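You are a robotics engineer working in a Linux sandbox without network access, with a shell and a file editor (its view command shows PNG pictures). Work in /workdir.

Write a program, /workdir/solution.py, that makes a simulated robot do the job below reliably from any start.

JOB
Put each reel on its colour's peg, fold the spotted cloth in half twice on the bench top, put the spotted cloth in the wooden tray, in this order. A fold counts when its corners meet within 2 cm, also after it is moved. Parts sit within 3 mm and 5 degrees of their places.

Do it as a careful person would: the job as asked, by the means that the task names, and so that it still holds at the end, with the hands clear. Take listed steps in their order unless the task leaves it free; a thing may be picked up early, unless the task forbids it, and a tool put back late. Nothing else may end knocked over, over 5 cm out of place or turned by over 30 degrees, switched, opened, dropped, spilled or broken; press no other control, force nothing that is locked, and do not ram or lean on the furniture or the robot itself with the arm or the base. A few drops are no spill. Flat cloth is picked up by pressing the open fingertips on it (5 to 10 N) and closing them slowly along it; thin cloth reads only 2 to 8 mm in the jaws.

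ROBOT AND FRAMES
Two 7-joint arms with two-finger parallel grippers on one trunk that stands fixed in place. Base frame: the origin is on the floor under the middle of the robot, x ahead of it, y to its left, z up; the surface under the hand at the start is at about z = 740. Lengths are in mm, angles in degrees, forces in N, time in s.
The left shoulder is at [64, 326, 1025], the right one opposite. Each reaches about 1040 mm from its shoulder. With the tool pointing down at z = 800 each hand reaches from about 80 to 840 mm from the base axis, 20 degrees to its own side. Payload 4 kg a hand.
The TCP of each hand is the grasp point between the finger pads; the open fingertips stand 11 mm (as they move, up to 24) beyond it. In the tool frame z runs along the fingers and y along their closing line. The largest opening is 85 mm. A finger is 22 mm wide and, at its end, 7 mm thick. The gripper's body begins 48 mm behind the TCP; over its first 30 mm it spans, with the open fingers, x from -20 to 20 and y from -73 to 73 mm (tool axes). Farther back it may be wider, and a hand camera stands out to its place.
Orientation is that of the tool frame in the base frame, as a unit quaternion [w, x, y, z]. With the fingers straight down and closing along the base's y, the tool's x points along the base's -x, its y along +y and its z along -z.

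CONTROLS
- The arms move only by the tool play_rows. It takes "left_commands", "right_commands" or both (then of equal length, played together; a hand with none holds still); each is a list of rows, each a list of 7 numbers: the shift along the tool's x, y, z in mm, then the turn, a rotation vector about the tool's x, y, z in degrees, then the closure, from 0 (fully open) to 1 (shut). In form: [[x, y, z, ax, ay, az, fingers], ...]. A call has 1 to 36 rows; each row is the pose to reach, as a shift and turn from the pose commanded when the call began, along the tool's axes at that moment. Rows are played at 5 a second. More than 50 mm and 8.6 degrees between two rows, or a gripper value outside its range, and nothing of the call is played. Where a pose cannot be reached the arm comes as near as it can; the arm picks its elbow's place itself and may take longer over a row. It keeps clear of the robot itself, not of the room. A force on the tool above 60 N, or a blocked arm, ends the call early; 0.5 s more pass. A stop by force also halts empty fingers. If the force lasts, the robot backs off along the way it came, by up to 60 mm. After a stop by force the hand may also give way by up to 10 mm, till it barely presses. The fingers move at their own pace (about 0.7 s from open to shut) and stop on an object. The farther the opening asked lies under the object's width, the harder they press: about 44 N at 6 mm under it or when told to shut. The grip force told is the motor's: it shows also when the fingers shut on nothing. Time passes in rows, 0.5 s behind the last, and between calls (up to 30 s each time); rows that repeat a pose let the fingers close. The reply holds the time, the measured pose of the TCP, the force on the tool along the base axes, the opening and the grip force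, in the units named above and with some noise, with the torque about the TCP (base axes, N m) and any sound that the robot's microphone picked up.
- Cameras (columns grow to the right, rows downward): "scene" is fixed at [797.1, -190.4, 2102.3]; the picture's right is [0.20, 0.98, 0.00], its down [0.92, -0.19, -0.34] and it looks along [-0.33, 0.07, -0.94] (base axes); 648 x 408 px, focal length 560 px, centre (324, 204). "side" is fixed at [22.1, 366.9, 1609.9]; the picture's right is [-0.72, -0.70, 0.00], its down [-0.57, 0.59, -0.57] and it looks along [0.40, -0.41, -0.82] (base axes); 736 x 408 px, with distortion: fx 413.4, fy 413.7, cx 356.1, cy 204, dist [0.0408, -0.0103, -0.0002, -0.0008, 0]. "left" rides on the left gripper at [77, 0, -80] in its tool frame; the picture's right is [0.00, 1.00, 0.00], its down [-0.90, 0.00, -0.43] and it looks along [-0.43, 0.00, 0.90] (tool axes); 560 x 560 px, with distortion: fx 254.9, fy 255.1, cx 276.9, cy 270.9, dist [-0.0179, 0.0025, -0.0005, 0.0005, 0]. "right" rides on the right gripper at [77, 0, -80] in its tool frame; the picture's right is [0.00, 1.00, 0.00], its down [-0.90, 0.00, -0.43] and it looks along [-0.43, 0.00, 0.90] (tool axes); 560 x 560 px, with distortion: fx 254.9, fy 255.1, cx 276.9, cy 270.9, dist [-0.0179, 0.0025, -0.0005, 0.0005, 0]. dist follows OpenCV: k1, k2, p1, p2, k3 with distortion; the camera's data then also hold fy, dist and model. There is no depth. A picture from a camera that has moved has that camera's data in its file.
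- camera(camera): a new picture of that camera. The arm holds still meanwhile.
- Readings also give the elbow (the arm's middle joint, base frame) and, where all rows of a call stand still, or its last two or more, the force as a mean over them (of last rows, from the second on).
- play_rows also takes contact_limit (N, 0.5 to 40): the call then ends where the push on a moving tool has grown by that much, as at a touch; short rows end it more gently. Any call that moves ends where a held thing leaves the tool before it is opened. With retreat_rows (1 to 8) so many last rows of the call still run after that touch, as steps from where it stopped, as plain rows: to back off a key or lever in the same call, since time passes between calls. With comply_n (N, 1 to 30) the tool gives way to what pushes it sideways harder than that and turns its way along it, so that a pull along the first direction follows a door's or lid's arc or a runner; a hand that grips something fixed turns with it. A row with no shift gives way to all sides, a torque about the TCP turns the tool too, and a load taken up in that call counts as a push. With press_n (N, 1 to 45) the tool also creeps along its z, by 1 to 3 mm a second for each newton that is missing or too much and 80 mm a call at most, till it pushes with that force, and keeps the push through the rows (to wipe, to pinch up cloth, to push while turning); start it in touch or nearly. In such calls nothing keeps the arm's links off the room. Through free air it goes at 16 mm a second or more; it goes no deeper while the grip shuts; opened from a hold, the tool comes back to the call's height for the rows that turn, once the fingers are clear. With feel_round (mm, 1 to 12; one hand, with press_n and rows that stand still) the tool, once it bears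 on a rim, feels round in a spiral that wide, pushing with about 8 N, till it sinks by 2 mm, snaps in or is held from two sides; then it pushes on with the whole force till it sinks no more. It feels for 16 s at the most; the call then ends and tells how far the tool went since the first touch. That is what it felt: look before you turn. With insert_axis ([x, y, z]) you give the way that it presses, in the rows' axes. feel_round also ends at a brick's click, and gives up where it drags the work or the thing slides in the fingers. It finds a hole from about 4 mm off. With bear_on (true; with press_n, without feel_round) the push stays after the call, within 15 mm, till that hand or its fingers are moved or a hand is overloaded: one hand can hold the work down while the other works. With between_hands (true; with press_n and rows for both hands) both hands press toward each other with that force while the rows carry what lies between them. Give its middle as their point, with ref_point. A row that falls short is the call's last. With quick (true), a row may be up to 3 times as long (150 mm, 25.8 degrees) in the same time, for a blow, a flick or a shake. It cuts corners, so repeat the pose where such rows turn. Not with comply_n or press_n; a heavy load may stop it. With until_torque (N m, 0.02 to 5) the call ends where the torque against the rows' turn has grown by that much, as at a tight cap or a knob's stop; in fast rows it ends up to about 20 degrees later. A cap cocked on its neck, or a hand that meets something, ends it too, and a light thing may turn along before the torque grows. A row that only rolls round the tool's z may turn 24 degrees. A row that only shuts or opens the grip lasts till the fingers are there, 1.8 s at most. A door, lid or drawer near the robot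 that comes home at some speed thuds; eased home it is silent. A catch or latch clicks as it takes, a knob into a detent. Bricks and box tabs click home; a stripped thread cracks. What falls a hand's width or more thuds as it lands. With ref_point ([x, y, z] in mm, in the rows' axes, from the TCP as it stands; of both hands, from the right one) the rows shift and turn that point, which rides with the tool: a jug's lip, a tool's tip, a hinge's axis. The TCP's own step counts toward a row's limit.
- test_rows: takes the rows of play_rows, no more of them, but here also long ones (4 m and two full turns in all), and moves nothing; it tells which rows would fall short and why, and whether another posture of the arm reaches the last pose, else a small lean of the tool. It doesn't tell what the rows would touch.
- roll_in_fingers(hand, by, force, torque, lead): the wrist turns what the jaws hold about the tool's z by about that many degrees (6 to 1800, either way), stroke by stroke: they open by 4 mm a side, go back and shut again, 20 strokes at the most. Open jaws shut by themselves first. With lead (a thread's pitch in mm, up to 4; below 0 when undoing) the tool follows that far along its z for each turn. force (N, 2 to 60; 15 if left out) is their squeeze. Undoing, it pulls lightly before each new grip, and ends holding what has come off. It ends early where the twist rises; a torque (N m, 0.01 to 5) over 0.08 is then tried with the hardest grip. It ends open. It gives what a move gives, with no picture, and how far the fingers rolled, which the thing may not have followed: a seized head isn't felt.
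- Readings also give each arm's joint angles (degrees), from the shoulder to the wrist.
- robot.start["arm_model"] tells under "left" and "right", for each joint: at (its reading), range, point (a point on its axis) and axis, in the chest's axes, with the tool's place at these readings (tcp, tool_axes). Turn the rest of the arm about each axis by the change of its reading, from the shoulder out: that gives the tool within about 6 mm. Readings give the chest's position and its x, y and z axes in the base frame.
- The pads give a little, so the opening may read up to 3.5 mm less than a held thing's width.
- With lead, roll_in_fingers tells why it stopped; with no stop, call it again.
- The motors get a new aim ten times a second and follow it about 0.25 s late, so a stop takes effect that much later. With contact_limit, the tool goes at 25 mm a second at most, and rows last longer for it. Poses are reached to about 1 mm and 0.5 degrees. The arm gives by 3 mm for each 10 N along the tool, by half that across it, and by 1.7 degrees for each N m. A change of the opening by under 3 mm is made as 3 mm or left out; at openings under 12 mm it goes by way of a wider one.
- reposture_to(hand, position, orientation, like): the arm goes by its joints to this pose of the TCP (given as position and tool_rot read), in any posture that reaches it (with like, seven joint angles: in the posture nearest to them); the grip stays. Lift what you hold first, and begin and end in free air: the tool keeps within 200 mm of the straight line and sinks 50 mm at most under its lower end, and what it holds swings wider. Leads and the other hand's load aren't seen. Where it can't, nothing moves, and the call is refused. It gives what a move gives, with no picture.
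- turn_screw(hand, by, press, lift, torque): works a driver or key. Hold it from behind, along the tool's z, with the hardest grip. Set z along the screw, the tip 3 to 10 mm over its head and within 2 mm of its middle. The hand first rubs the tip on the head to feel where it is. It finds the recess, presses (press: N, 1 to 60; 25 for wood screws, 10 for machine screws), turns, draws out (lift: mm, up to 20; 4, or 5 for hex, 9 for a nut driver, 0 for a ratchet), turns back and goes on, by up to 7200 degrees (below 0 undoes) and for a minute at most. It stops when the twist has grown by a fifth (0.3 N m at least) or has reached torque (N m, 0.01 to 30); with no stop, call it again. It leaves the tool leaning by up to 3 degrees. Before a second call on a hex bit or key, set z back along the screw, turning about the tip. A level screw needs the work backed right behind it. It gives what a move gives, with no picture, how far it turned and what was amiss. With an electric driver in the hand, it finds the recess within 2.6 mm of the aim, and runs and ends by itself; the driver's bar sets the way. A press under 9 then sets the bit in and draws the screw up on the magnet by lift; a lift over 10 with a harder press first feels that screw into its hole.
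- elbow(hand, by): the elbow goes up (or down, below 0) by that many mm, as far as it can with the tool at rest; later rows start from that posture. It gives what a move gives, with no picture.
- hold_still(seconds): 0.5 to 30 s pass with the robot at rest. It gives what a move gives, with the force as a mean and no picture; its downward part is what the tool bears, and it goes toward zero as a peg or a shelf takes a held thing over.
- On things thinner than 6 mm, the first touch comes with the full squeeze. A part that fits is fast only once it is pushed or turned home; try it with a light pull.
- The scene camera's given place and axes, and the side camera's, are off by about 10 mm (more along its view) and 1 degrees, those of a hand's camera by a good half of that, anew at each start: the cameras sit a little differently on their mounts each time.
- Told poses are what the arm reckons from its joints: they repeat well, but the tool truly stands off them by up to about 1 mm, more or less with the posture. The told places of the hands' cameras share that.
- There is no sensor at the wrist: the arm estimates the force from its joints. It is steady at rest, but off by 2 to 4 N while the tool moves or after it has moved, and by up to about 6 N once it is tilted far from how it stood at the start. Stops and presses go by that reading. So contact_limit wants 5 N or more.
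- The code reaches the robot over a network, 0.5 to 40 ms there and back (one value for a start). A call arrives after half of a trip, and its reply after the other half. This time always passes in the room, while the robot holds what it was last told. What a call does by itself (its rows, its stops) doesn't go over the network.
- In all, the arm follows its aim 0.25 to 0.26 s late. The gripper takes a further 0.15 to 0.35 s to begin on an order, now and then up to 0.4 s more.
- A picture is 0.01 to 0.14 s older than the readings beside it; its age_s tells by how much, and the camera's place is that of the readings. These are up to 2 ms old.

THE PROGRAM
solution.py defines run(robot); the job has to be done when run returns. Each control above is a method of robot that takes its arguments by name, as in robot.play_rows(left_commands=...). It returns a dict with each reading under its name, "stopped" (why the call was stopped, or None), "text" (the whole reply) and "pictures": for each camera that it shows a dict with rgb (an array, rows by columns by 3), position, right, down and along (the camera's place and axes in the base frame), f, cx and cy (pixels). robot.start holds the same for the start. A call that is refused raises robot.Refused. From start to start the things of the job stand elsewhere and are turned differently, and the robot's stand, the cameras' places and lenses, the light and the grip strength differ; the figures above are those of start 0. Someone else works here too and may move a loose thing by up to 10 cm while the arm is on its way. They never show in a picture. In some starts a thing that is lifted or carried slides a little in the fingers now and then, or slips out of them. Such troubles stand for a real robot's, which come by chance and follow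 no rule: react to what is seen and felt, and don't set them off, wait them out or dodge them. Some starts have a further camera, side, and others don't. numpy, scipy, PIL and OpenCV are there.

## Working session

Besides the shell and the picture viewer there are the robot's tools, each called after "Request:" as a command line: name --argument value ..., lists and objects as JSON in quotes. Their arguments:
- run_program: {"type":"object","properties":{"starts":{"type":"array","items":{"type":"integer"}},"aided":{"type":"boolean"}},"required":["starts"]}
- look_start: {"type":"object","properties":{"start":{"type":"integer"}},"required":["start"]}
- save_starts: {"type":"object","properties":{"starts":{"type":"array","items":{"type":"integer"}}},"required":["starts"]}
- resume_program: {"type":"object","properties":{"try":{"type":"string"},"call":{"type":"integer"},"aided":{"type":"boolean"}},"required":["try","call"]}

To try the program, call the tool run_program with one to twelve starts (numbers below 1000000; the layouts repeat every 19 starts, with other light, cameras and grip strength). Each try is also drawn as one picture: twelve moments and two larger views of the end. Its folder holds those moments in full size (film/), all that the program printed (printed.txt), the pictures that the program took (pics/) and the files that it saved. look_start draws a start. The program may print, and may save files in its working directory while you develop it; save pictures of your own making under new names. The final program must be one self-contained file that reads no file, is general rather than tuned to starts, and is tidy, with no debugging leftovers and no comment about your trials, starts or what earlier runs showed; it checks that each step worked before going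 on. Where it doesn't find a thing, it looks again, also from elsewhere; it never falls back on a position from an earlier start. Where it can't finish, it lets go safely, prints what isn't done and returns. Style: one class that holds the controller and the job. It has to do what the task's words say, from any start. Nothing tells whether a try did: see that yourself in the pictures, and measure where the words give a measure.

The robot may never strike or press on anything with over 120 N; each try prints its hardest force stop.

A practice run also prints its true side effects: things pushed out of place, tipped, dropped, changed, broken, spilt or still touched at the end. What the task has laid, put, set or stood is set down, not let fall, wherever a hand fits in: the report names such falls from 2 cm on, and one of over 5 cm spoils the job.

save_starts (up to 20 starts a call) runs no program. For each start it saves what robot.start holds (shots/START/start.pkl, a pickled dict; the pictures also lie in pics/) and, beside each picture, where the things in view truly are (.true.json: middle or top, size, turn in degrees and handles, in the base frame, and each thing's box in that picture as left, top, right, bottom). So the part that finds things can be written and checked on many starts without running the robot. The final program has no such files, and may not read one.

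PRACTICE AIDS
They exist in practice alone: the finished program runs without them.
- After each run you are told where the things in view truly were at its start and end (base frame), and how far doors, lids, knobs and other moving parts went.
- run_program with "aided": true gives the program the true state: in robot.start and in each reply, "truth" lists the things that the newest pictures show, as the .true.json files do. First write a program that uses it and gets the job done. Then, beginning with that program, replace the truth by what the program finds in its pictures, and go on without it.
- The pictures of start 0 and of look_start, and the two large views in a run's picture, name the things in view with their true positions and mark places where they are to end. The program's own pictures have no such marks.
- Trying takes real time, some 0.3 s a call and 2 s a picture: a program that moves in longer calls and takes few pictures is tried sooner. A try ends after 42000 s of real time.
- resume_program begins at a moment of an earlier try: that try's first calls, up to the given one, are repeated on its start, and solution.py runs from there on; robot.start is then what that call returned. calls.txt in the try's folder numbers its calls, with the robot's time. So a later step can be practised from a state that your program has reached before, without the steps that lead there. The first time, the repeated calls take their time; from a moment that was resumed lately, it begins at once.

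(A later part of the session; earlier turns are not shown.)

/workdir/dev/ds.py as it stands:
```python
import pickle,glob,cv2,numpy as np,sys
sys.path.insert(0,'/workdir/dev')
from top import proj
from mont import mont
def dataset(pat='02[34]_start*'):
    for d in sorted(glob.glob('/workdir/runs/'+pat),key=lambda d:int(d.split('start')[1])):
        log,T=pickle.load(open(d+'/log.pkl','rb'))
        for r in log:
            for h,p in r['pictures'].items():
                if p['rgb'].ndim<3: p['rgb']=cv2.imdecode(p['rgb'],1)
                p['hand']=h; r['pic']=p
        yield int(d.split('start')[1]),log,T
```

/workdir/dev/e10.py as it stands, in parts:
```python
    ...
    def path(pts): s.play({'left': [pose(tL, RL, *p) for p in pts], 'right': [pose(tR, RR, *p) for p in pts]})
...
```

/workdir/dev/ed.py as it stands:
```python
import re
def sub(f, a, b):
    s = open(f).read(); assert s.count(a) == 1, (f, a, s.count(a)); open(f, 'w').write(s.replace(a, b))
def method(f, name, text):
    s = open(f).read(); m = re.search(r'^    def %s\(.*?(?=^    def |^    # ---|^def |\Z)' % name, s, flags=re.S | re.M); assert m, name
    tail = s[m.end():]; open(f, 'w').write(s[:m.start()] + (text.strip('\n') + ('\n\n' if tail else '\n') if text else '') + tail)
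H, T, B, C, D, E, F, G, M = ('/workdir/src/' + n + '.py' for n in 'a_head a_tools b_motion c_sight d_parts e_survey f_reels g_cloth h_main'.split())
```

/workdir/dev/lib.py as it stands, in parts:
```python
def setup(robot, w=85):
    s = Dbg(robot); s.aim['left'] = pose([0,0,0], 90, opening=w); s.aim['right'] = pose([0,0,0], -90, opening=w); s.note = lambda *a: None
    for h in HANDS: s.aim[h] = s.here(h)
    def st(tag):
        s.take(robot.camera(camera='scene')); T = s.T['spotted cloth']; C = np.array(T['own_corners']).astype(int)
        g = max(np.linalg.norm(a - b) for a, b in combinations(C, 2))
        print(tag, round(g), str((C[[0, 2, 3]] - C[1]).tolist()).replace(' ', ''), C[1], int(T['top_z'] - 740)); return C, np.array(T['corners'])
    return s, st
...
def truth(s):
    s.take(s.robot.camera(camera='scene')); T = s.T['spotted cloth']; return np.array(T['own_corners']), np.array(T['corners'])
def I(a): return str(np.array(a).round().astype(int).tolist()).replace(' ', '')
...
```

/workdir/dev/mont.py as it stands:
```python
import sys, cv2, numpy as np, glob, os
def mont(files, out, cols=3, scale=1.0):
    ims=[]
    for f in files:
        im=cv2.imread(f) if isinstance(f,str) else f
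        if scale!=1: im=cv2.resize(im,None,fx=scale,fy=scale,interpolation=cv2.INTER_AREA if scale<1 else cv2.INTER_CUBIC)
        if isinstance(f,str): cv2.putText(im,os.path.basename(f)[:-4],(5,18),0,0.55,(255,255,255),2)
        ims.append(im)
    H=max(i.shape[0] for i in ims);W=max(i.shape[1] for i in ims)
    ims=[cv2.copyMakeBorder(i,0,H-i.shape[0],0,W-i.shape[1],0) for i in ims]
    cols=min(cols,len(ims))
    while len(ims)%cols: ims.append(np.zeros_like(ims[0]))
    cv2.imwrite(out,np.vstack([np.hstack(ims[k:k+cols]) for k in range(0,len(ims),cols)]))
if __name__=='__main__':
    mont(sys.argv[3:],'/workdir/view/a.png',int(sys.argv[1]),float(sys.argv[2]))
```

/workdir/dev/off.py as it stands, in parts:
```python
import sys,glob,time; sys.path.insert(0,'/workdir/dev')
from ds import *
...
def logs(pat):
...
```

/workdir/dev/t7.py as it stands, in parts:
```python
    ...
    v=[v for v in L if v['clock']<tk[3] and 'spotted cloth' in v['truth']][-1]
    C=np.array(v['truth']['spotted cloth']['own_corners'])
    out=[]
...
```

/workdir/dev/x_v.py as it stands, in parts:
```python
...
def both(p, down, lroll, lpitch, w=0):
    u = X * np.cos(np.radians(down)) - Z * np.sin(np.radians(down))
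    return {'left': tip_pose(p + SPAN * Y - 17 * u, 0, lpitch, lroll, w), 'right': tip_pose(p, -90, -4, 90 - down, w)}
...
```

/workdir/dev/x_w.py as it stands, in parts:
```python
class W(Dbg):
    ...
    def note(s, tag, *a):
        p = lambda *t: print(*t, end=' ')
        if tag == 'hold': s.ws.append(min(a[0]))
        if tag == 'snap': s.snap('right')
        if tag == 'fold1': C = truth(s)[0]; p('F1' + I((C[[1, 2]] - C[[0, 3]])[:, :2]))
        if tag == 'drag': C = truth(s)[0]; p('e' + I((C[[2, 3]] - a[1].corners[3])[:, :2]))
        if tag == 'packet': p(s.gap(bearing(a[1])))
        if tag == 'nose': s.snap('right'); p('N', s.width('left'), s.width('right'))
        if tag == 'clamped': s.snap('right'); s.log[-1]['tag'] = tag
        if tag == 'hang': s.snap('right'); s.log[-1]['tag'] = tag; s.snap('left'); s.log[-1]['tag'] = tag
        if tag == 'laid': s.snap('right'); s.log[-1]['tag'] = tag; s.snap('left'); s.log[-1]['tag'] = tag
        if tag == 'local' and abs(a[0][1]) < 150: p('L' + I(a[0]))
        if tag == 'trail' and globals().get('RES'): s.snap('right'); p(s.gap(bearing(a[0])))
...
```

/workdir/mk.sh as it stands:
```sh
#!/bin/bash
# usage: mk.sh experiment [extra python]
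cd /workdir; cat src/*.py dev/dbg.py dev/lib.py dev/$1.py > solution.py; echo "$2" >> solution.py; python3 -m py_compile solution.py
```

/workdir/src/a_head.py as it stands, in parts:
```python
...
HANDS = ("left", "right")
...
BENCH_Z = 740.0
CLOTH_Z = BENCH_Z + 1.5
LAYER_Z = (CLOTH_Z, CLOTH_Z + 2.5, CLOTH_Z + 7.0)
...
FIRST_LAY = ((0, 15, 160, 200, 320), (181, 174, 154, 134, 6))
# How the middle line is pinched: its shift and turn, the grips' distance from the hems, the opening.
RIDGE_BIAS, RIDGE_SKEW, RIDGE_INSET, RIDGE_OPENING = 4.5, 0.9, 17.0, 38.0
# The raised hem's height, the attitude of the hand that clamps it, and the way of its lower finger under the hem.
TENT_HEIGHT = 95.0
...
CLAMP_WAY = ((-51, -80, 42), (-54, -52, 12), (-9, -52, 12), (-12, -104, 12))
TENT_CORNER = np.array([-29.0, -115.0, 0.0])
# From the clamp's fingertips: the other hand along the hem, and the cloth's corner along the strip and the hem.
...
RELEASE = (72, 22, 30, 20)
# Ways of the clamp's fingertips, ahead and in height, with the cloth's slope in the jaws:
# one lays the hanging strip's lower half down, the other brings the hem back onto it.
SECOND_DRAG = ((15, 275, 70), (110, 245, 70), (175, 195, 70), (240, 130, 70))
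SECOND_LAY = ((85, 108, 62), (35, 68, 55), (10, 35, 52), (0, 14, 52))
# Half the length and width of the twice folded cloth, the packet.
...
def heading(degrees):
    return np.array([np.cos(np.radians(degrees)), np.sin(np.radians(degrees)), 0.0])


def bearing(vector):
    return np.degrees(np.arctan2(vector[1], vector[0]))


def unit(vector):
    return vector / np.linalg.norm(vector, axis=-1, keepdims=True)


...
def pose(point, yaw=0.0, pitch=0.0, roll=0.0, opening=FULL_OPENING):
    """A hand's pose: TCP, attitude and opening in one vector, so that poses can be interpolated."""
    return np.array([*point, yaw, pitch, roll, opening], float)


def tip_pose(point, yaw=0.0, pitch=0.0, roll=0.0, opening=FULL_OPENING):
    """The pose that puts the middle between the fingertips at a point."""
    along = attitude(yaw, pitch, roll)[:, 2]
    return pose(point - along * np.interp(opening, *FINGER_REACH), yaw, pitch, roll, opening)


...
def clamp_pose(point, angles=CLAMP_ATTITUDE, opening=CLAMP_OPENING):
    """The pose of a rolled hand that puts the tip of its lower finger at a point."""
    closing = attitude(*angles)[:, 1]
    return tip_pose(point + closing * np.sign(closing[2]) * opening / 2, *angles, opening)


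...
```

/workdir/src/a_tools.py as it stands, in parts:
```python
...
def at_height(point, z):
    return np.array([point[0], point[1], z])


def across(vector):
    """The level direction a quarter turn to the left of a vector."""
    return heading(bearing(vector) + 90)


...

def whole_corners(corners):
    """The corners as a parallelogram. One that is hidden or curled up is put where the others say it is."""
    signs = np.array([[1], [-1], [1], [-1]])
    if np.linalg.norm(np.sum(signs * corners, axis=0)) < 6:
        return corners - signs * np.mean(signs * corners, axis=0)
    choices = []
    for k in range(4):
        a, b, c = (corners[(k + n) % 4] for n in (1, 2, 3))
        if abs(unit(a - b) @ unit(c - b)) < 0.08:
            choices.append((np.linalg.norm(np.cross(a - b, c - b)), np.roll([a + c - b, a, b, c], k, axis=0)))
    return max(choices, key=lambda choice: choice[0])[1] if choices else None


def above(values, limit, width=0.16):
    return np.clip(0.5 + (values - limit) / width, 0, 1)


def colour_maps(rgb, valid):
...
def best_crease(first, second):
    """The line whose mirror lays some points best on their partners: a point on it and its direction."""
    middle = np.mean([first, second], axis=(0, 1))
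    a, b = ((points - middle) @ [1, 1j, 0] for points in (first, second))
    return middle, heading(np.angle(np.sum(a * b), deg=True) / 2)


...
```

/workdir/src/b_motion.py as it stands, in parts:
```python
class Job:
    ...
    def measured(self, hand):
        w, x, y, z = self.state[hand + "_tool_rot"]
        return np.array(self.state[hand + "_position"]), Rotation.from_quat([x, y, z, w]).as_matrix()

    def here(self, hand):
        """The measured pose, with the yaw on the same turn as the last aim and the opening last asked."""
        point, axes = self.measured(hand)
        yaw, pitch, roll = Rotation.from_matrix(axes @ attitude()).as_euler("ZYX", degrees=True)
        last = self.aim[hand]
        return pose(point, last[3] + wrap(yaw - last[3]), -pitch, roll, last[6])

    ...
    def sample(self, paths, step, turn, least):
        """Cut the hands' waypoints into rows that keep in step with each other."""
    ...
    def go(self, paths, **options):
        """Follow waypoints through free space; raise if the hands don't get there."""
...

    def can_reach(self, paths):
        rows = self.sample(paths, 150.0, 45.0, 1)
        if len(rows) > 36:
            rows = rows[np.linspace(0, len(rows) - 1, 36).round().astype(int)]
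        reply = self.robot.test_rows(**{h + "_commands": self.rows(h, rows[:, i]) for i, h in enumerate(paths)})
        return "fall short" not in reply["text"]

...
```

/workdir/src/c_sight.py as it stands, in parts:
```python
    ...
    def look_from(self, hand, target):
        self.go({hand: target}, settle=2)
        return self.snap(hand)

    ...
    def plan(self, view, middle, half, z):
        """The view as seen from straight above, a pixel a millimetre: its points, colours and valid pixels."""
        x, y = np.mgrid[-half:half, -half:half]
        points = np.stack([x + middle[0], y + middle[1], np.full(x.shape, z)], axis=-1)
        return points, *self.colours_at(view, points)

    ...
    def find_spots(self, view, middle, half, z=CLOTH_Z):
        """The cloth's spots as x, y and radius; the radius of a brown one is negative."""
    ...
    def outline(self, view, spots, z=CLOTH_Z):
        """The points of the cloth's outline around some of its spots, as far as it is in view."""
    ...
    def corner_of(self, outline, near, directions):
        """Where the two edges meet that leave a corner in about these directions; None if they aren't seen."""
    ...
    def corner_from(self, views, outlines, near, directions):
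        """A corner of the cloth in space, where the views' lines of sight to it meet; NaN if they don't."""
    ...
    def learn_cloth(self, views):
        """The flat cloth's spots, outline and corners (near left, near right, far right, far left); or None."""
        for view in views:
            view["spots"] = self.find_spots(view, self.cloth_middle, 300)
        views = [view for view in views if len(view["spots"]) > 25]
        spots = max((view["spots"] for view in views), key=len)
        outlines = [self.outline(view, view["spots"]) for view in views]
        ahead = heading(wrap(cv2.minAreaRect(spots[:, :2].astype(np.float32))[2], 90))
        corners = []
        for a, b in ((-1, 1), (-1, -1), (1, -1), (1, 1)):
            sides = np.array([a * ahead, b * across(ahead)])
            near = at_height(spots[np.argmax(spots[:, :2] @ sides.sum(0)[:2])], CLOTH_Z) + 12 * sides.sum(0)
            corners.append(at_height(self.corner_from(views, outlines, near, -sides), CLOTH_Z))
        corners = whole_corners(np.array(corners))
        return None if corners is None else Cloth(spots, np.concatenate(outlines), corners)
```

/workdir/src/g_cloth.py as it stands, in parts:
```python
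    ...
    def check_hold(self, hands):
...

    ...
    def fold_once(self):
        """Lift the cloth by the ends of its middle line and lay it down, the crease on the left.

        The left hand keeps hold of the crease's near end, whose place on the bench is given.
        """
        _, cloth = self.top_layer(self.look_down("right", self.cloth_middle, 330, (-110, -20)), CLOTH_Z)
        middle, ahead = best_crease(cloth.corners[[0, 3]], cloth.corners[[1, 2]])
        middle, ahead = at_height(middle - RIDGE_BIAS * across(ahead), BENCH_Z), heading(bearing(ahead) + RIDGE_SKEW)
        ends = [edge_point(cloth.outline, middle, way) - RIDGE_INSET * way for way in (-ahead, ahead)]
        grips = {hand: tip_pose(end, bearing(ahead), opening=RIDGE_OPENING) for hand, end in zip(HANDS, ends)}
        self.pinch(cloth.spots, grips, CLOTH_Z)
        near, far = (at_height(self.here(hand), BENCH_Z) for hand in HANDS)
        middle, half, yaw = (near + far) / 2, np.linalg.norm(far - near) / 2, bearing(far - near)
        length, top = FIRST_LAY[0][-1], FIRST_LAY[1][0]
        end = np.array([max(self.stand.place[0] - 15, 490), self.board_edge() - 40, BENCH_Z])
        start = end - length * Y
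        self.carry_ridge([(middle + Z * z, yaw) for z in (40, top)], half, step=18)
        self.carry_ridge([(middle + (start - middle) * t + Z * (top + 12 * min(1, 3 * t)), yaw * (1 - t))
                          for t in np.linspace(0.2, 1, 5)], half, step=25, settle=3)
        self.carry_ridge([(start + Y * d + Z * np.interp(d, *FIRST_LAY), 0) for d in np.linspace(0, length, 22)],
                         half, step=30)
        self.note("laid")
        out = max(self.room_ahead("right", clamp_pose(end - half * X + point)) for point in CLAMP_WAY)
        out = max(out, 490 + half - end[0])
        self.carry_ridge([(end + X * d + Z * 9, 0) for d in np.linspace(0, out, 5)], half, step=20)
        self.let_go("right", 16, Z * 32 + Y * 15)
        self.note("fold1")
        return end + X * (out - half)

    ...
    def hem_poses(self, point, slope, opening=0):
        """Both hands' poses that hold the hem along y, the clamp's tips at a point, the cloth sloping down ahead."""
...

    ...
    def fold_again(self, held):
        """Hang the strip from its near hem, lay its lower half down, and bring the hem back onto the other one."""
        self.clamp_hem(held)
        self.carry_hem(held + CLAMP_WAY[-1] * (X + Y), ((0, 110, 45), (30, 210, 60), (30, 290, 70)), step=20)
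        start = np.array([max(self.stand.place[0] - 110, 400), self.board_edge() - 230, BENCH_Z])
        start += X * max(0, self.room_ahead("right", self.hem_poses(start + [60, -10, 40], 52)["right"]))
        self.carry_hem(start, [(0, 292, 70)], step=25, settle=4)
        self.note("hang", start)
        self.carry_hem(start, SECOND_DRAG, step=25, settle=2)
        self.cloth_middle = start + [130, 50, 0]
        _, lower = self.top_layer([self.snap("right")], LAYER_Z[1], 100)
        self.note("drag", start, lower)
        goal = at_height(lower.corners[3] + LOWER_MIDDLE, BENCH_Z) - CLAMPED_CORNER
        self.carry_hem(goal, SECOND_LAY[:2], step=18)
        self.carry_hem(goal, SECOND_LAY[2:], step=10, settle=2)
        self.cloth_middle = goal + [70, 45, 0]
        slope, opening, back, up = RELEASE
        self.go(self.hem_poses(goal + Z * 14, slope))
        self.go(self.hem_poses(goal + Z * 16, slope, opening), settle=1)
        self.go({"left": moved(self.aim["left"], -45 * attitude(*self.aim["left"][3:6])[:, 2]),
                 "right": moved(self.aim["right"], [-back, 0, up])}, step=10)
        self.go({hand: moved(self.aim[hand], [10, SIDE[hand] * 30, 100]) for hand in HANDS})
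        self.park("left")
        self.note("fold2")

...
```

```bash
cd /workdir; for d in runs/0[3-7]*; do if grep -q "F1\|fold1\|one " $d/printed.txt 2>/dev/null; then echo "$(basename $d) $(grep -h '^RIDGE_BIAS' $d/solution.py | sed 's/.*= //' | head -1 | tr -d ' ') $(head -c 110 $d/printed.txt | tr '\n' ' ')"; fi; done | cut -c1-150 | tail -70
```

```text
032_start10  start [384.5 149.7 784.4 271.5  34.1  -0.2  22. ] 22.0 [-0.9, -0.1, 1.5] [0.4, -0.22, 0.1] None ([384.0, 134.0
033_start10  shut [384.6 149.8 784.4 271.5  34.1  -0.2   0. ] 6.8 [-0.7, 0.2, 1.6] None ([384.0, 134.0, 769.0], 90) [384.6 
057_start0  {TI:14} F1 [[-6,7],[-6,0]] w 2.0 2.8 hang G29 [[-10,13],[2,-1],[10,-8]] h175  F2 G25 [[-10,15],[2,-2],[1,-7]] 
057_start1  {TI:20} F1 [[-9,6],[-8,0]] w 0.0 2.4 hang G123 [[-10,-3],[110,22],[101,24]] h171 TROUBLE a move ended early (o
057_start10  {LROLL:-30,RROLL:-30,TI:20} F1 [[5,39],[7,7]] w 2.0 2.0 hang G169 [[69,153],[107,81],[67,136]] h172  F2 G228 [
057_start2  {TI:28} F1 [[-7,6],[-5,0]] w 2.5 3.2 hang G25 [[-7,12],[9,-3],[12,-1]] h174 TROUBLE a move ended early (out of
057_start3  {RIN:25,RT:35,TI:14,TO:4} F1 [[-7,6],[-8,0]] w 1.9 2.2 hang G30 [[-11,9],[1,-3],[8,-14]] h172  F2 G28 [[-12,15
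057_start5  {RB:-8,TI:20,TY:-40} F1 [[-7,6],[-8,0]] w 2.0 2.0 hang G45 [[-21,-10],[4,19],[10,18]] h177  F2 G27 [[-15,-1],[
057_start6  {RB:-1,TI:20,TY:40} F1 [[-7,5],[-6,1]] w 2.4 3.2 hang G27 [[-6,13],[2,23],[17,20]] h170  F2 G23 [[-8,12],[3,23
057_start7  {RB:-1,RW:75,TI:10} F1 [[-6,6],[-6,-1]] w 2.2 6.5 hang G36 [[-9,-11],[0,8],[18,-3]] h188  F2 G26 [[7,-12],[-4,
057_start8  {RB:-1,RIN:40,RT:40,TI:35} F1 [[-8,7],[-7,0]] w 1.9 2.7 hang G28 [[-9,9],[15,23],[16,11]] h171  F2 G27 [[-7,9]
060_start3  start 16 [[-3,11,-2],[0,3,1],[2,-3,3]] [534 -35 743] 31 None -1.97661071209302 None -2.8766107120929973 presse
072_start0 5.0,17.0,38.0 F1[[7,2],[6,-5]] T[-55,-127] TROUBLE a move ended early (out of reach) ['fold_again1174', 'clamp_hem1152'] clo
072_start1 5.0,17.0,38.0 F1[[6,4],[7,-5]] T[-57,-128] C[[-45,-35],[-38,-32]] D[97,-38]e[[4,-3],[0,3]] est[1540,691] F2 G19[[-18,-2],[0,
072_start15 5.0,17.0,38.0 F1[[7,0],[6,-6]] T[-55,-126] TROUBLE a move ended early (out of reach) ['fold_again1174', 'clamp_hem1152'] clo
072_start18 5.0,17.0,38.0 F1[[6,3],[5,-10]] T[-56,-128] C[[-44,-32],[-36,-31]] D[81,-31]e[[1,-7],[0,3]] est[1525,695] F2 G12[[-10,-4],[-
072_start3 5.0,17.0,38.0 F1[[6,2],[6,-6]] T[-57,-127] C[[-45,-32],[-37,-32]] D[91,-30]e[[9,-15],[-1,1]] est[1522,754] F2 G19[[-9,-7],[4
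072_start5 5.0,17.0,38.0 F1[[7,4],[6,-5]] T[-56,-128] C[[-44,-34],[-36,-31]] D[88,-36]e[[0,-5],[0,0]] est[1521,742] F2 G16[[-15,-3],[-1
073_start1 5.0,17.0,38.0 {RELEASE:(52,16,45,0)} F1[[10,2],[9,-6]] C[[-45,-36],[-37,-32]] D[66,-53]e[[0,-3],[1,4]] TROUBLE a move ended 
073_start18 5.0,17.0,38.0 {RELEASE:(72,22,10,45)} F1[[7,2],[8,-6]] C[[-44,-31],[-36,-29]] D[60,-44]e[[-1,-4],[1,2]] est[1482,694] F2 G14
073_start3 5.0,17.0,38.0 {HEM_SPAN:126} F1[[8,0],[8,-8]] C[[-45,-34],[-37,-32]] D[65,-54]e[[-2,-4],[0,2]] est[1464,732] F2 G16[[-15,-2]
073_start5 5.0,17.0,38.0 {RELEASE:(72,22,40,8)} F1[[6,3],[6,-5]] C[[-43,-32],[-35,-31]] D[63,-49]e[[-1,-4],[-1,2]] est[1462,740] F2 G13
075_start5 5.0,17.0,38.0 [604,-174] 1 G13[[-12,-5],[-4,-11],[-3,-5]] None [330,-371] -91 G13[[-11,-5],[-3,-11],[-2,-5]] h 4.9 w 4.4 G19
078_start0 4.5,0.9,17.0,38.0 F1[[7,2],[6,-7]] Trying again: a move ended early (out of reach). ['fold_again1183', 'carry_hem1177'] ['right 
078_start1 4.5,0.9,17.0,38.0 F1[[3,19],[2,-6]] e[[11,-9],[2,1]] G41[[-1,-26],[30,-28],[20,-19]] G39[[-3,-25],[29,-26],[20,-16]] N 6.8 G30[[
078_start15 4.5,0.9,17.0,38.0 F1[[11,4],[10,-8]] Trying again: a move ended early (out of reach). ['fold_again1183', 'carry_hem1177'] ['righ
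078_start18 4.5,0.9,17.0,38.0 F1[[5,5],[5,-6]] e[[-1,-4],[0,1]] G16[[-11,-6],[3,-7],[4,-2]] G17[[-12,-4],[4,-7],[5,0]] N 0.7 Trying again: t
078_start3 4.5,0.9,17.0,38.0 F1[[4,4],[4,-6]] e[[-2,-2],[-2,4]] G24[[-13,-2],[-18,12],[-17,17]] G24[[-14,-1],[-17,11],[-17,16]] N 3.3 G33[[
```

```bash
cd /workdir; cat > dev/t8.py <<'E'
import sys; sys.path.insert(0,'/workdir/dev')
from off import *
from mont import mont
ims=[]
for n,s,L in logs('083*'):
    if n in (0,1,7,15):
        for v in L:
            if v.get('tag')=='laid' and v['hand']=='left': im=v['rgb'][:,:,::-1].copy(); cv2.putText(im,str(n),(5,25),0,0.9,(0,0,255),2); ims.append(im[60:460,40:520])
        for v in L:
            if v.get('tag')=='tent': im=v['rgb'][:,:,::-1].copy(); ims.append(im[0:400,40:520])
        if n==7: ims.append(ims[-1]*0)
mont(ims[0::2]+ims[1::2],'/workdir/view/a.png',4,0.85)
E
python3 dev/t8.py
```

```text
(no output)
```

View /workdir/view/a.png

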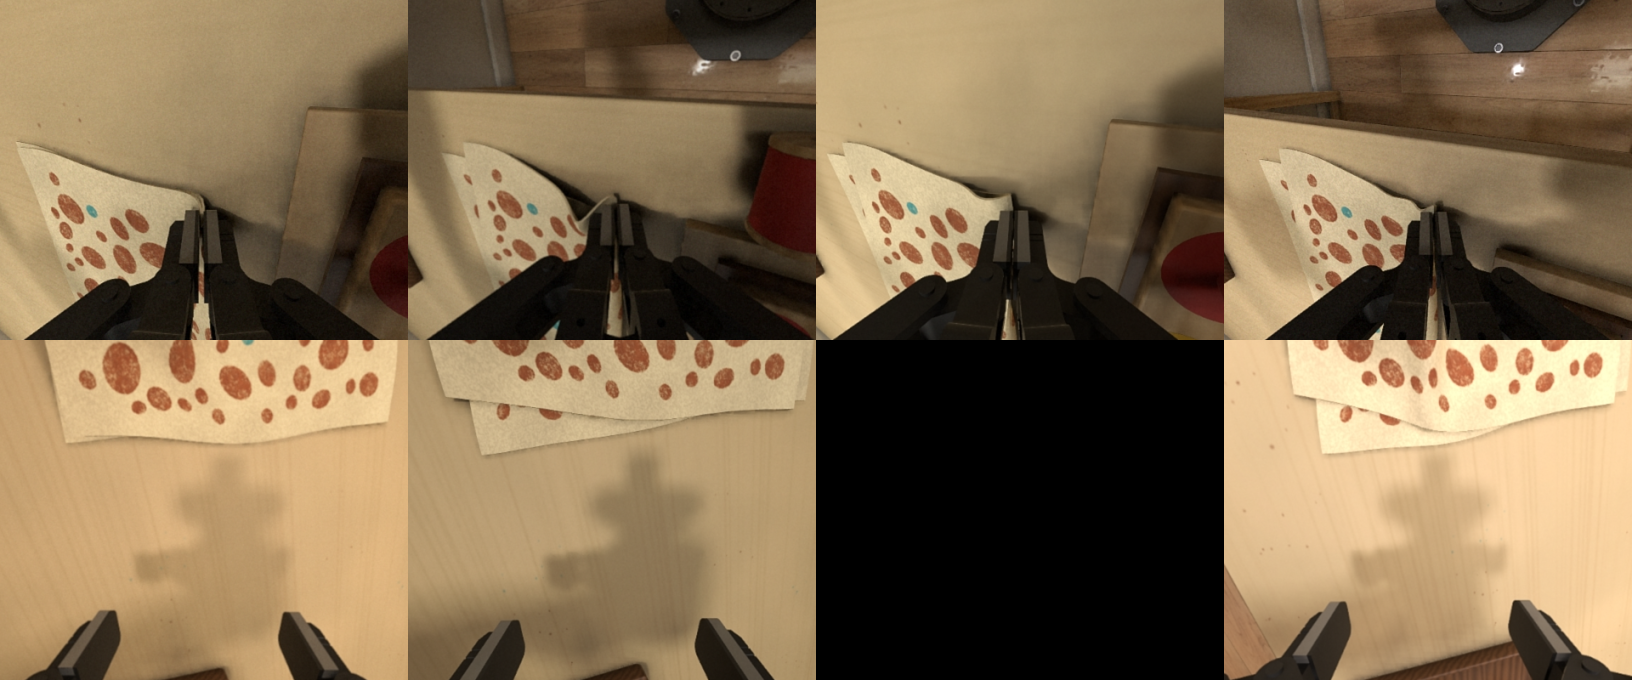

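```bash
cd /workdir; tail -12 runs/083_start3/calls.txt | cut -c1-110; tail -9 runs/083_start9/calls.txt | cut -c1-110; cat dev/kin.py | head -30
cat > dev/x_l7.py <<'E'
def run(robot):
    s, st = setup(robot, 0)
    s.aim['left'][3] = 0; s.aim['left'] = s.here('left')
    p, R = s.measured('right'); o = at_height(p + 24 * R[:, 2], 740)
    for dy in (0, -50, -100):
        row = []
        for sk in (15, 0, -10, -20, -30):
            way = []
            for k, (a, h, sl) in enumerate(((0, 110, 45), (30, 210, 60), (30, 290, 70))):
                q = s.hem_poses(o + X * a + Z * h + Y * dy * (0.3, 0.7, 1)[k], sl); q['right'][4] += sk * (1, 1, 0)[k]; way.append(q)
            rows = s.sample({h: [q[h] for q in way] for h in HANDS}, 20, 7, 1)
            r = robot.test_rows(**{h + '_commands': s.rows(h, rows[:, i]) for i, h in enumerate(HANDS)})
            row.append('x' if 'fall short' in r['text'] else 'ok')
        print(dy, *row, end='; ')
    print(r['text'][:300])
E
./mk.sh x_l7
```

```text
70 113.5 s camera
71 116.0 s play_rows
72 120.0 s play_rows
73 120.0 s camera
74 120.0 s camera
75 124.3 s play_rows
76 126.0 s play_rows
77 126.0 s camera
78 128.2 s play_rows
79 130.7 s play_rows
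80 130.7 s camera
81 135.2 s play_rows
73 122.8 s camera
74 122.9 s camera
75 125.7 s play_rows
76 127.4 s play_rows
77 127.5 s camera
78 129.4 s play_rows
79 131.9 s play_rows
80 132.0 s camera
81 138.7 s play_rows
class Kin:
    def __init__(s, start, h):
        m = start['arm_model'][h]; C = np.array(start['chest axes']).T; o = np.array(start['chest position'])
        s.q0 = np.array(m['at']); s.lim = np.array(m['range'])
        s.pt = np.array(m['point']) @ C.T + o; s.ax = np.array(m['axis']) @ C.T
        s.ax /= np.linalg.norm(s.ax, axis=1)[:, None]
        s.tcp = C @ np.array(m['tcp']) + o; s.R = Rot.from_matrix(C @ np.array(m['tool_axes']).T).as_matrix()
    def fk(s, q):
        Rs = Rot.from_rotvec(s.ax * np.radians(q - s.q0)[:, None]).as_matrix()
        R = np.eye(3); t = np.zeros(3); pts = []; axs = []
        for Ri, p, a in zip(Rs, s.pt, s.ax):
            pts.append(R @ p + t); axs.append(R @ a)
            t = t + R @ (p - Ri @ p); R = R @ Ri
        return R @ s.tcp + t, R @ s.R, np.array(pts), np.array(axs)
    def ik(s, P, R, q, like=None, it=40):
        q = np.array(q, float); lo, hi = s.lim[:, 0] + 3, s.lim[:, 1] - 3
        for k in range(it):
            p, Q, pts, axs = s.fk(q)
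            e = np.r_[(P - p) / 300, Rot.from_matrix(R @ Q.T).as_rotvec()]
            J = np.vstack([np.cross(axs, p - pts).T / 300, axs.T])
            Ji = J.T @ np.linalg.inv(J @ J.T + 1e-3 * np.eye(6))
            d = Ji @ e
            if like is not None and k < it - 8: d += 0.4 * (np.eye(7) - Ji @ J) @ np.radians((like - q) * [1, 1, 1, 1, 1, 1, 0.2])
            elif np.linalg.norm(e) < 1e-3: break
            q = np.clip(q + np.degrees(d) / max(1, np.abs(d).max() / 0.5), lo, hi)
        return q, np.linalg.norm(e) < 4e-3
```

Request:
resume_program --try "083_start3" --call 80

```text
start 3: the program ran to its end; ended at 131 s after 15 calls; force stops 0; side effects: cover cloth is still touched; picture: runs/084_start3/film.png
truly, at the start (base frame, mm): red waxed thread reel middle [385.0, 145.0, 769.0], turned -90.0 degrees; yellow waxed thread reel middle [543.0, 57.0, 760.0], turned -76.0 degrees; blue waxed thread reel middle [217.0, 138.0, 754.0], turned -93.0 degrees; green waxed thread reel middle [313.0, 200.0, 760.0], turned -44.0 degrees; black waxed thread reel middle [444.0, 145.0, 769.0], turned -90.0 degrees; spotted cloth middle [462.0, -204.0, 741.0], its own corners [[321.0, -5.0, 741.0], [295.0, -366.0, 741.0], [594.0, -396.0, 741.0], [620.0, -35.0, 742.0]], 100% lying open; bench top top [585.0, -255.0, 740.0], turned -90.0 degrees; sewing tray top [384.0, -513.0, 745.0], turned -85.0 degrees; reel stand middle [385.0, 60.0, 771.0], turned -90.0 degrees; reel board middle [385.0, 100.0, 747.0], turned -90.0 degrees; wooden tray middle [384.0, -513.0, 752.0], turned -85.0 degrees
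truly, at the end (base frame, mm): red waxed thread reel middle [385.0, 145.0, 769.0], turned -90.0 degrees; yellow waxed thread reel middle [543.0, 57.0, 760.0], turned -76.0 degrees; blue waxed thread reel middle [217.0, 138.0, 754.0], turned -93.0 degrees; green waxed thread reel middle [313.0, 200.0, 760.0], turned -44.0 degrees; black waxed thread reel middle [444.0, 145.0, 769.0], turned -90.0 degrees; spotted cloth middle [643.0, -94.0, 752.0], its own corners [[487.0, -177.0, 756.0], [492.0, -173.0, 755.0], [788.0, -186.0, 742.0], [780.0, -179.0, 741.0]], 48% lying open; bench top top [585.0, -255.0, 740.0], turned -90.0 degrees; sewing tray top [384.0, -513.0, 745.0], turned -85.0 degrees; reel stand middle [385.0, 60.0, 771.0], turned -90.0 degrees; reel board middle [385.0, 100.0, 747.0], turned -90.0 degrees; wooden tray middle [384.0, -513.0, 752.0], turned -85.0 degrees
0 x x x x x; -50 x x x x x; -100 x x x x x; right hand would fall short: row 1, 2, 3, 4, 5, 6, 7, 8, 9, 10, 11, 12, 15, 16, 17, 18, 19, 20 (row 1: joint 4 at its end (1 is at the shoulder); short by 8.0 mm and 1.0 degrees; another posture of the arm reaches the last pose)
```

Request:
resume_program --try "083_start9" --call 80

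```text
start 9: the program ran to its end; ended at 132 s after 15 calls; force stops 0; side effects: cover cloth is still touched; picture: runs/085_start9/film.png
truly, at the start (base frame, mm): red waxed thread reel middle [490.0, 263.0, 769.0], turned 51.0 degrees; yellow waxed thread reel middle [606.0, 226.0, 769.0], turned -14.0 degrees; blue waxed thread reel middle [352.0, 268.0, 769.0], turned 127.0 degrees; green waxed thread reel middle [426.0, 245.0, 769.0], turned -90.0 degrees; black waxed thread reel middle [544.0, 245.0, 769.0], turned -90.0 degrees; spotted cloth middle [543.0, -103.0, 742.0], its own corners [[418.0, 106.0, 741.0], [366.0, -253.0, 741.0], [648.0, -301.0, 753.0], [713.0, 54.0, 742.0]], 100% lying open; bench top top [685.0, -155.0, 740.0], turned -90.0 degrees; sewing tray top [520.0, -401.0, 745.0], turned -80.0 degrees; reel stand middle [485.0, 160.0, 771.0], turned -90.0 degrees; reel board middle [485.0, 200.0, 747.0], turned -90.0 degrees
truly, at the end (base frame, mm): red waxed thread reel middle [490.0, 263.0, 769.0], turned 51.0 degrees; yellow waxed thread reel middle [606.0, 226.0, 769.0], turned -14.0 degrees; blue waxed thread reel middle [352.0, 268.0, 769.0], turned 127.0 degrees; green waxed thread reel middle [426.0, 245.0, 769.0], turned -90.0 degrees; black waxed thread reel middle [544.0, 245.0, 769.0], turned -90.0 degrees; spotted cloth middle [596.0, 17.0, 757.0], its own corners [[435.0, -60.0, 756.0], [440.0, -53.0, 758.0], [736.0, -74.0, 743.0], [730.0, -69.0, 741.0]], 46% lying open; bench top top [685.0, -155.0, 740.0], turned -90.0 degrees; sewing tray top [520.0, -401.0, 745.0], turned -80.0 degrees; reel stand middle [485.0, 160.0, 771.0], turned -90.0 degrees; reel board middle [485.0, 200.0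, 747.0], turned -90.0 degrees; wooden tray middle [520.0, -401.0, 752.0], turned -80.0 degrees
0 x x x ok ok; -50 x x x ok ok; -100 x x ok ok ok; every row is in reach
```

```bash
cd /workdir; cat > /tmp/e.py <<'E'
import sys,re; sys.path.insert(0,'/workdir/dev')
from ed import *
sub(H,'''# How the middle line is pinched: its shift and turn, the grips' distance from the hems, the opening.
RIDGE_BIAS, RIDGE_SKEW, RIDGE_INSET, RIDGE_OPENING = 4.5, 0.9, 17.0, 38.0
''','''# How the middle line is pinched: the grips' distance from the hems, and the opening.
RIDGE_INSET, RIDGE_OPENING = 17.0, 38.0
''')
sub(H,'TENT_CORNER = np.array([-29.0, -115.0, 0.0])','TENT_CORNER = np.array([-56.0, -128.0, 0.0])')
sub(G,'''        middle, ahead = best_crease(cloth.corners[[0, 3]], cloth.corners[[1, 2]])
        middle, ahead = at_height(middle - RIDGE_BIAS * across(ahead), BENCH_Z), heading(bearing(ahead) + RIDGE_SKEW)
''','''        middle, ahead = at_height(cloth.corners.mean(0), BENCH_Z), unit(cloth.corners[3] - cloth.corners[0])
''')
s=open(T).read()
s=re.sub(r'def best_crease.*?\n\n\n','',s,flags=re.S,count=1)
s=re.sub(r'def whole_corners.*?\n\n\n','''def whole_corners(corners):
    """The flat cloth's corners, a parallelogram. One that is hidden or draped is put where the others say it is."""
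    heights, corners = corners[:, 2], corners * (X + Y) + CLOTH_Z * Z
    signs = np.array([[1], [-1], [1], [-1]])
    if np.linalg.norm(np.sum(signs * corners, axis=0)) < 5:
        return corners - signs * np.mean(signs * corners, axis=0)
    choices = []
    for k in range(4):
        others = (k + np.arange(1, 4)) % 4
        a, b, c = corners[others]
        if abs(unit(a - b) @ unit(c - b)) < 0.08:
            flatness = np.linalg.norm(a - b) + np.linalg.norm(c - b) - heights[others].max()
            choices.append((flatness, np.roll([a + c - b, a, b, c], k, axis=0)))
    return max(choices, key=lambda choice: choice[0])[1] if choices else None


''',s,flags=re.S,count=1)
open(T,'w').write(s.lstrip('\n').join(['\n\n','']))
sub(C,"corners.append(at_height(self.corner_from(views, outlines, near, -sides), CLOTH_Z))","corners.append(self.corner_from(views, outlines, near, -sides))")
E
python3 /tmp/e.py; tail -3 src/a_head.py; head -4 src/a_tools.py
cat > dev/t9.py <<'E'
import sys; sys.path.insert(0,'/workdir/dev')
from off import *
for n,s,L in logs(sys.argv[1]):
    views=L[1:13] if L[0]['hand']=='right' else L[:12]
    k=[i for i,v in enumerate(L) if v['hand']=='left'][0]; views=L[k-6:k+6]
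    C=np.array([v for v in views if 'spotted cloth' in v['truth']][-1]['truth']['spotted cloth']['own_corners']); s.cloth_middle=C.mean(0)
    c=s.learn_cloth(views).corners
    out=str((c-C)[:,:2].round().astype(int).tolist()).replace(' ','')+' '+str([round(np.linalg.norm(c[i]-c[i+1])) for i in range(2)])+f' {bearing(c[3]-c[0])-bearing(c[1]-c[0]):.1f}'
    for v in L:
        if v.get('tag')=='tent':
            held=v['held']; spots=s.find_spots(v,held+[60,-110,0],150,LAYER_Z[1]); o=s.outline(v,spots,LAYER_Z[1])
            p=s.corner_of(o,held+TENT_CORNER,np.array([X,Y])); C=np.array(v['truth']['spotted cloth']['own_corners'])
            out+=f' tent {len(spots)} {None if p is None else (p-C[0])[:2]}'
    print(n,out)
E
python3 dev/t9.py '083*'
```

```text
    return np.array([*(start[:3] + shift), *start[3:6], start[6] if opening is None else opening])




def flat(vector):
    return np.array([vector[0], vector[1], 0.0])
0 [[-2,1],[-3,1],[-2,1],[-1,1]] [363, 301] 88.5 tent 14 [-0.4  0.9]
1 [[0,0],[-1,-2],[0,0],[1,-1]] [361, 300] 88.8 tent 10 [-0.8 -2. ]
2 [[0,2],[-1,0],[0,-3],[0,-2]] [362, 301] 88.4 tent 14 None
3 [[0,1],[1,0],[1,-1],[0,0]] [363, 301] 88.0 tent 20 [0.7 1.7]
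6 [[-1,1],[1,0],[0,1],[0,-1]] [361, 300] 88.6 tent 21 [2.  0.5]
7 [[0,-1],[-1,-1],[3,-14],[-1,-1]] [363, 299] 87.9
8 [[-1,2],[0,0],[7,4],[10,25]] [362, 300] 93.5 tent 16 None
9 [[1,-1],[-2,-1],[11,-5],[1,-1]] [363, 299] 88.8 tent 14 None
15 [[-1,2],[-2,-1],[1,0],[1,1]] [363, 301] 88.5 tent 13 [-0.4 -0.7]
18 [[-1,2],[-1,0],[-5,-48],[0,0]] [364, 300] 88.0 tent 13 None
```

```bash
cd /workdir; cat > dev/t10.py <<'E'
import sys; sys.path.insert(0,'/workdir/dev')
from off import *
from mont import mont
ims=[]
for n,s,L in logs('083*'):
    if n not in (7,8,9,18): continue
    k=[i for i,v in enumerate(L) if v['hand']=='left'][0]; views=L[k-6:k+6]
    C=np.array([v for v in views if 'spotted cloth' in v['truth']][-1]['truth']['spotted cloth']['own_corners']); s.cloth_middle=C.mean(0)
    old=s.corner_from; got=[]
    s.corner_from=lambda *a:(got.append(old(*a)),got[-1])[1]
    c=s.learn_cloth(views).corners; print(n,(np.array(got)-C).round().tolist())
    v=views[0]; P,rgb,valid=s.plan(v,s.cloth_middle,260,742); im=rgb.clip(0,255).astype(np.uint8)[:,:,::-1].copy()
    px=lambda p:tuple(((p[1::-1]-P[0,0,1::-1]+.5)).astype(int).tolist())
    for p in c: cv2.circle(im,px(p),3,(255,0,0),-1)
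    for p in C: cv2.circle(im,px(p),3,(0,0,255),1)
    ims.append(im)
mont(ims,'/workdir/view/a.png',4,0.8)
E
python3 dev/t10.py
```

```text
7 [[-0.0, -1.0, 1.0], [-1.0, -1.0, 1.0], [-1.0, -1.0, 0.0], [-1.0, -1.0, 1.0]]
8 [[-1.0, 2.0, -1.0], [-0.0, 0.0, 0.0], [7.0, 4.0, -25.0], [-0.0, 1.0, 1.0]]
9 [[1.0, -1.0, 3.0], [-2.0, -1.0, -2.0], [-1.0, -3.0, -1.0], [1.0, -1.0, 1.0]]
18 [[-1.0, 2.0, 0.0], [-1.0, 0.0, 0.0], [17.0, -2.0, -47.0], [-0.0, -0.0, 0.0]]
```

View /workdir/view/a.png

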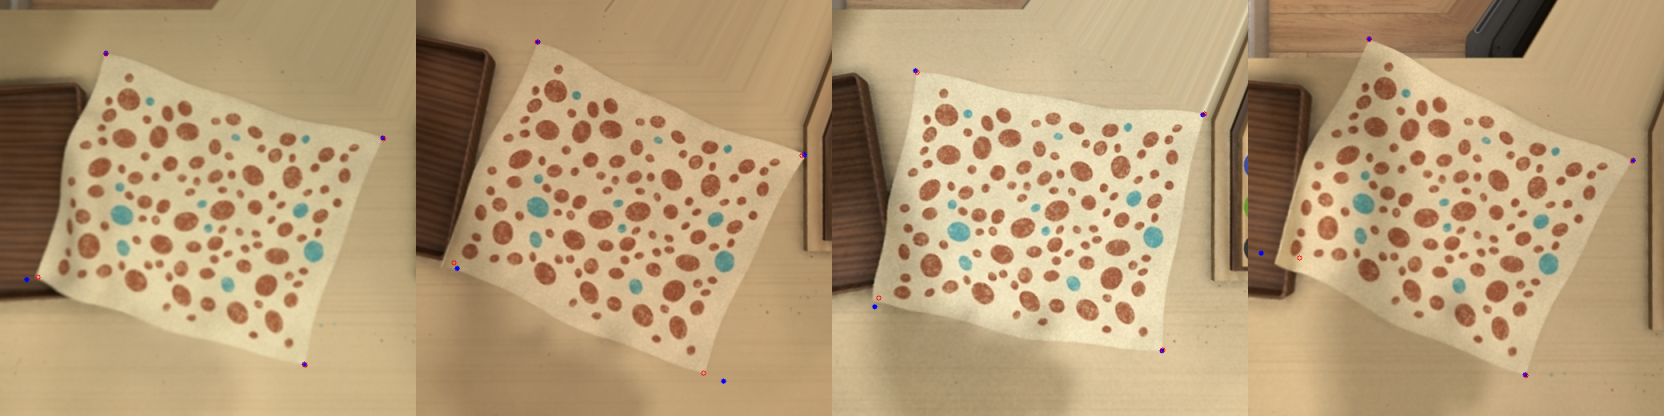

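```bash
cd /workdir; cat > /tmp/e.py <<'E'
import sys,re; sys.path.insert(0,'/workdir/dev')
from ed import *
sub(T,'''        if abs(unit(a - b) @ unit(c - b)) < 0.08:
            flatness = np.linalg.norm(a - b) + np.linalg.norm(c - b) - heights[others].max()
''','''        skew = abs(unit(a - b) @ unit(c - b))
        if skew < 0.08:
            flatness = np.linalg.norm(a - b) + np.linalg.norm(c - b) - heights[others].sum() - 100 * skew
''')
method(G,'clamp_hem','''
    def tent_corner(self, held):
        """Where the corners lie that end the raised hem."""
        for shift in (0, 40):
            view = self.look_from("right", pose(held + [20 + shift, -200, 130 + shift], -100, -22, 15))
            spots = self.find_spots(view, held + [40, -90, 0], 130, LAYER_Z[1])
            self.note("tent", view, held)
            if len(spots):
                corner = self.corner_of(self.outline(view, spots, LAYER_Z[1]), held + TENT_CORNER, np.array([X, Y]))
                if corner is not None and np.linalg.norm(corner - held - TENT_CORNER) < 35:
                    return at_height(corner, BENCH_Z)
        return held + TENT_CORNER

    def clamp_hem(self, held):
        """Raise the near hem by the held end of the crease, run a finger under it to the corners, and clamp both.

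        Gives the clamp's place on the bench.
        """
        self.go({"left": [tip_pose(held + t * np.array([0, -5, TENT_HEIGHT]), 0, 0, -45 * t, 0) for t in (0.3, 0.6, 1)]},
                step=15, settle=3)
        self.check_hold(["left"])
        shift = self.tent_corner(held) - held - TENT_CORNER
        self.note("shift", held, shift)
        points = [held + point + shift * share for point, share in zip(CLAMP_WAY, (0.5, 0.5, 0.5, 1))]
        way = [clamp_pose(point) for point in points]
        self.go({"right": way[:2]}, settle=2)
        self.go({"right": way[2]}, step=11, settle=1)
        self.go({"right": way[3]}, step=11, settle=1)
        self.go({"right": clamp_pose(points[3] + [2, -2, 3], opening=0)}, least=6, settle=4)
        self.note("clamped")
        self.check_hold(HANDS)
        return at_height(points[3], BENCH_Z)
''')
method(G,'carry_hem','''
    def hem_paths(self, origin, way):
        poses = [self.hem_poses(origin + X * ahead + Z * height, slope) for ahead, height, slope in way]
        return {hand: np.array([pair[hand] for pair in poses]) for hand in HANDS}

    def carry_hem(self, origin, way, **options):
        self.go(self.hem_paths(origin, way), **options)
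        self.check_hold(HANDS)

    def lift_hem(self, origin):
        """Lift the hem till the strip hangs. On the way the clamp leans as its wrist needs it to."""
        for lean in (-25, -35, -45, -12, 0, 15):
            paths = self.hem_paths(origin, HEM_LIFT)
            paths["right"][:-1, 4] += lean
            if self.can_reach(paths, 20, 7):
                break
        self.note("lean2", lean)
        self.go(paths, step=20)
        self.check_hold(HANDS)
''')
sub(G,'''        self.clamp_hem(held)
        self.carry_hem(held + CLAMP_WAY[-1] * (X + Y), ((0, 110, 45), (30, 210, 60), (30, 290, 70)), step=20)
''','''        self.lift_hem(self.clamp_hem(held))
''')
sub(H,'''# Ways of the clamp's fingertips, ahead and in height, with the cloth's slope in the jaws:
# one lays the hanging strip's lower half down, the other brings the hem back onto it.
''','''# Ways of the clamp's fingertips, ahead and in height, with the cloth's slope in the jaws:
# they lift the strip, lay its lower half down, and bring the hem back onto that.
HEM_LIFT = ((0, 110, 45), (30, 210, 60), (30, 290, 70))
''')
sub(B,'''    def can_reach(self, paths):
        rows = self.sample(paths, 150.0, 45.0, 1)
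''','''    def can_reach(self, paths, step=150.0, turn=45.0):
        rows = self.sample(paths, step, turn, 1)
''')
sub(G,'clamp_pose(end - half * X + point)) for point in CLAMP_WAY)','clamp_pose(end - half * X + point - 8 * Y)) for point in CLAMP_WAY)')
E
python3 /tmp/e.py; python3 dev/t9.py '083_start[89]'
python3 - <<'E'
import re
s=open('/workdir/dev/x_w.py').read()
s=re.sub(r"    def tent_corner.*?\n.*?\n","",s,count=1)
s=s.replace("        if tag == 'snap'","""        if tag == 'tent': s.log[-1]['tag'] = tag; s.log[-1]['held'] = a[1]
        if tag == 'shift': C = truth(s)[0]; p('T' + I((C[0] - a[0] - TENT_CORNER)[:2]) + I(a[1][:2]))
        if tag == 'lean2' and a[0] != -25: p('lean', a[0])
        if tag == 'snap'""")
open('/workdir/dev/x_w.py','w').write(s)
E
./mk.sh x_w
```

```text
8 [[-1,2],[0,0],[-4,-20],[0,1]] [362, 300] 88.5 tent 16 None
9 [[1,-1],[-2,-1],[11,-5],[1,-1]] [363, 299] 88.8 tent 14 None
```

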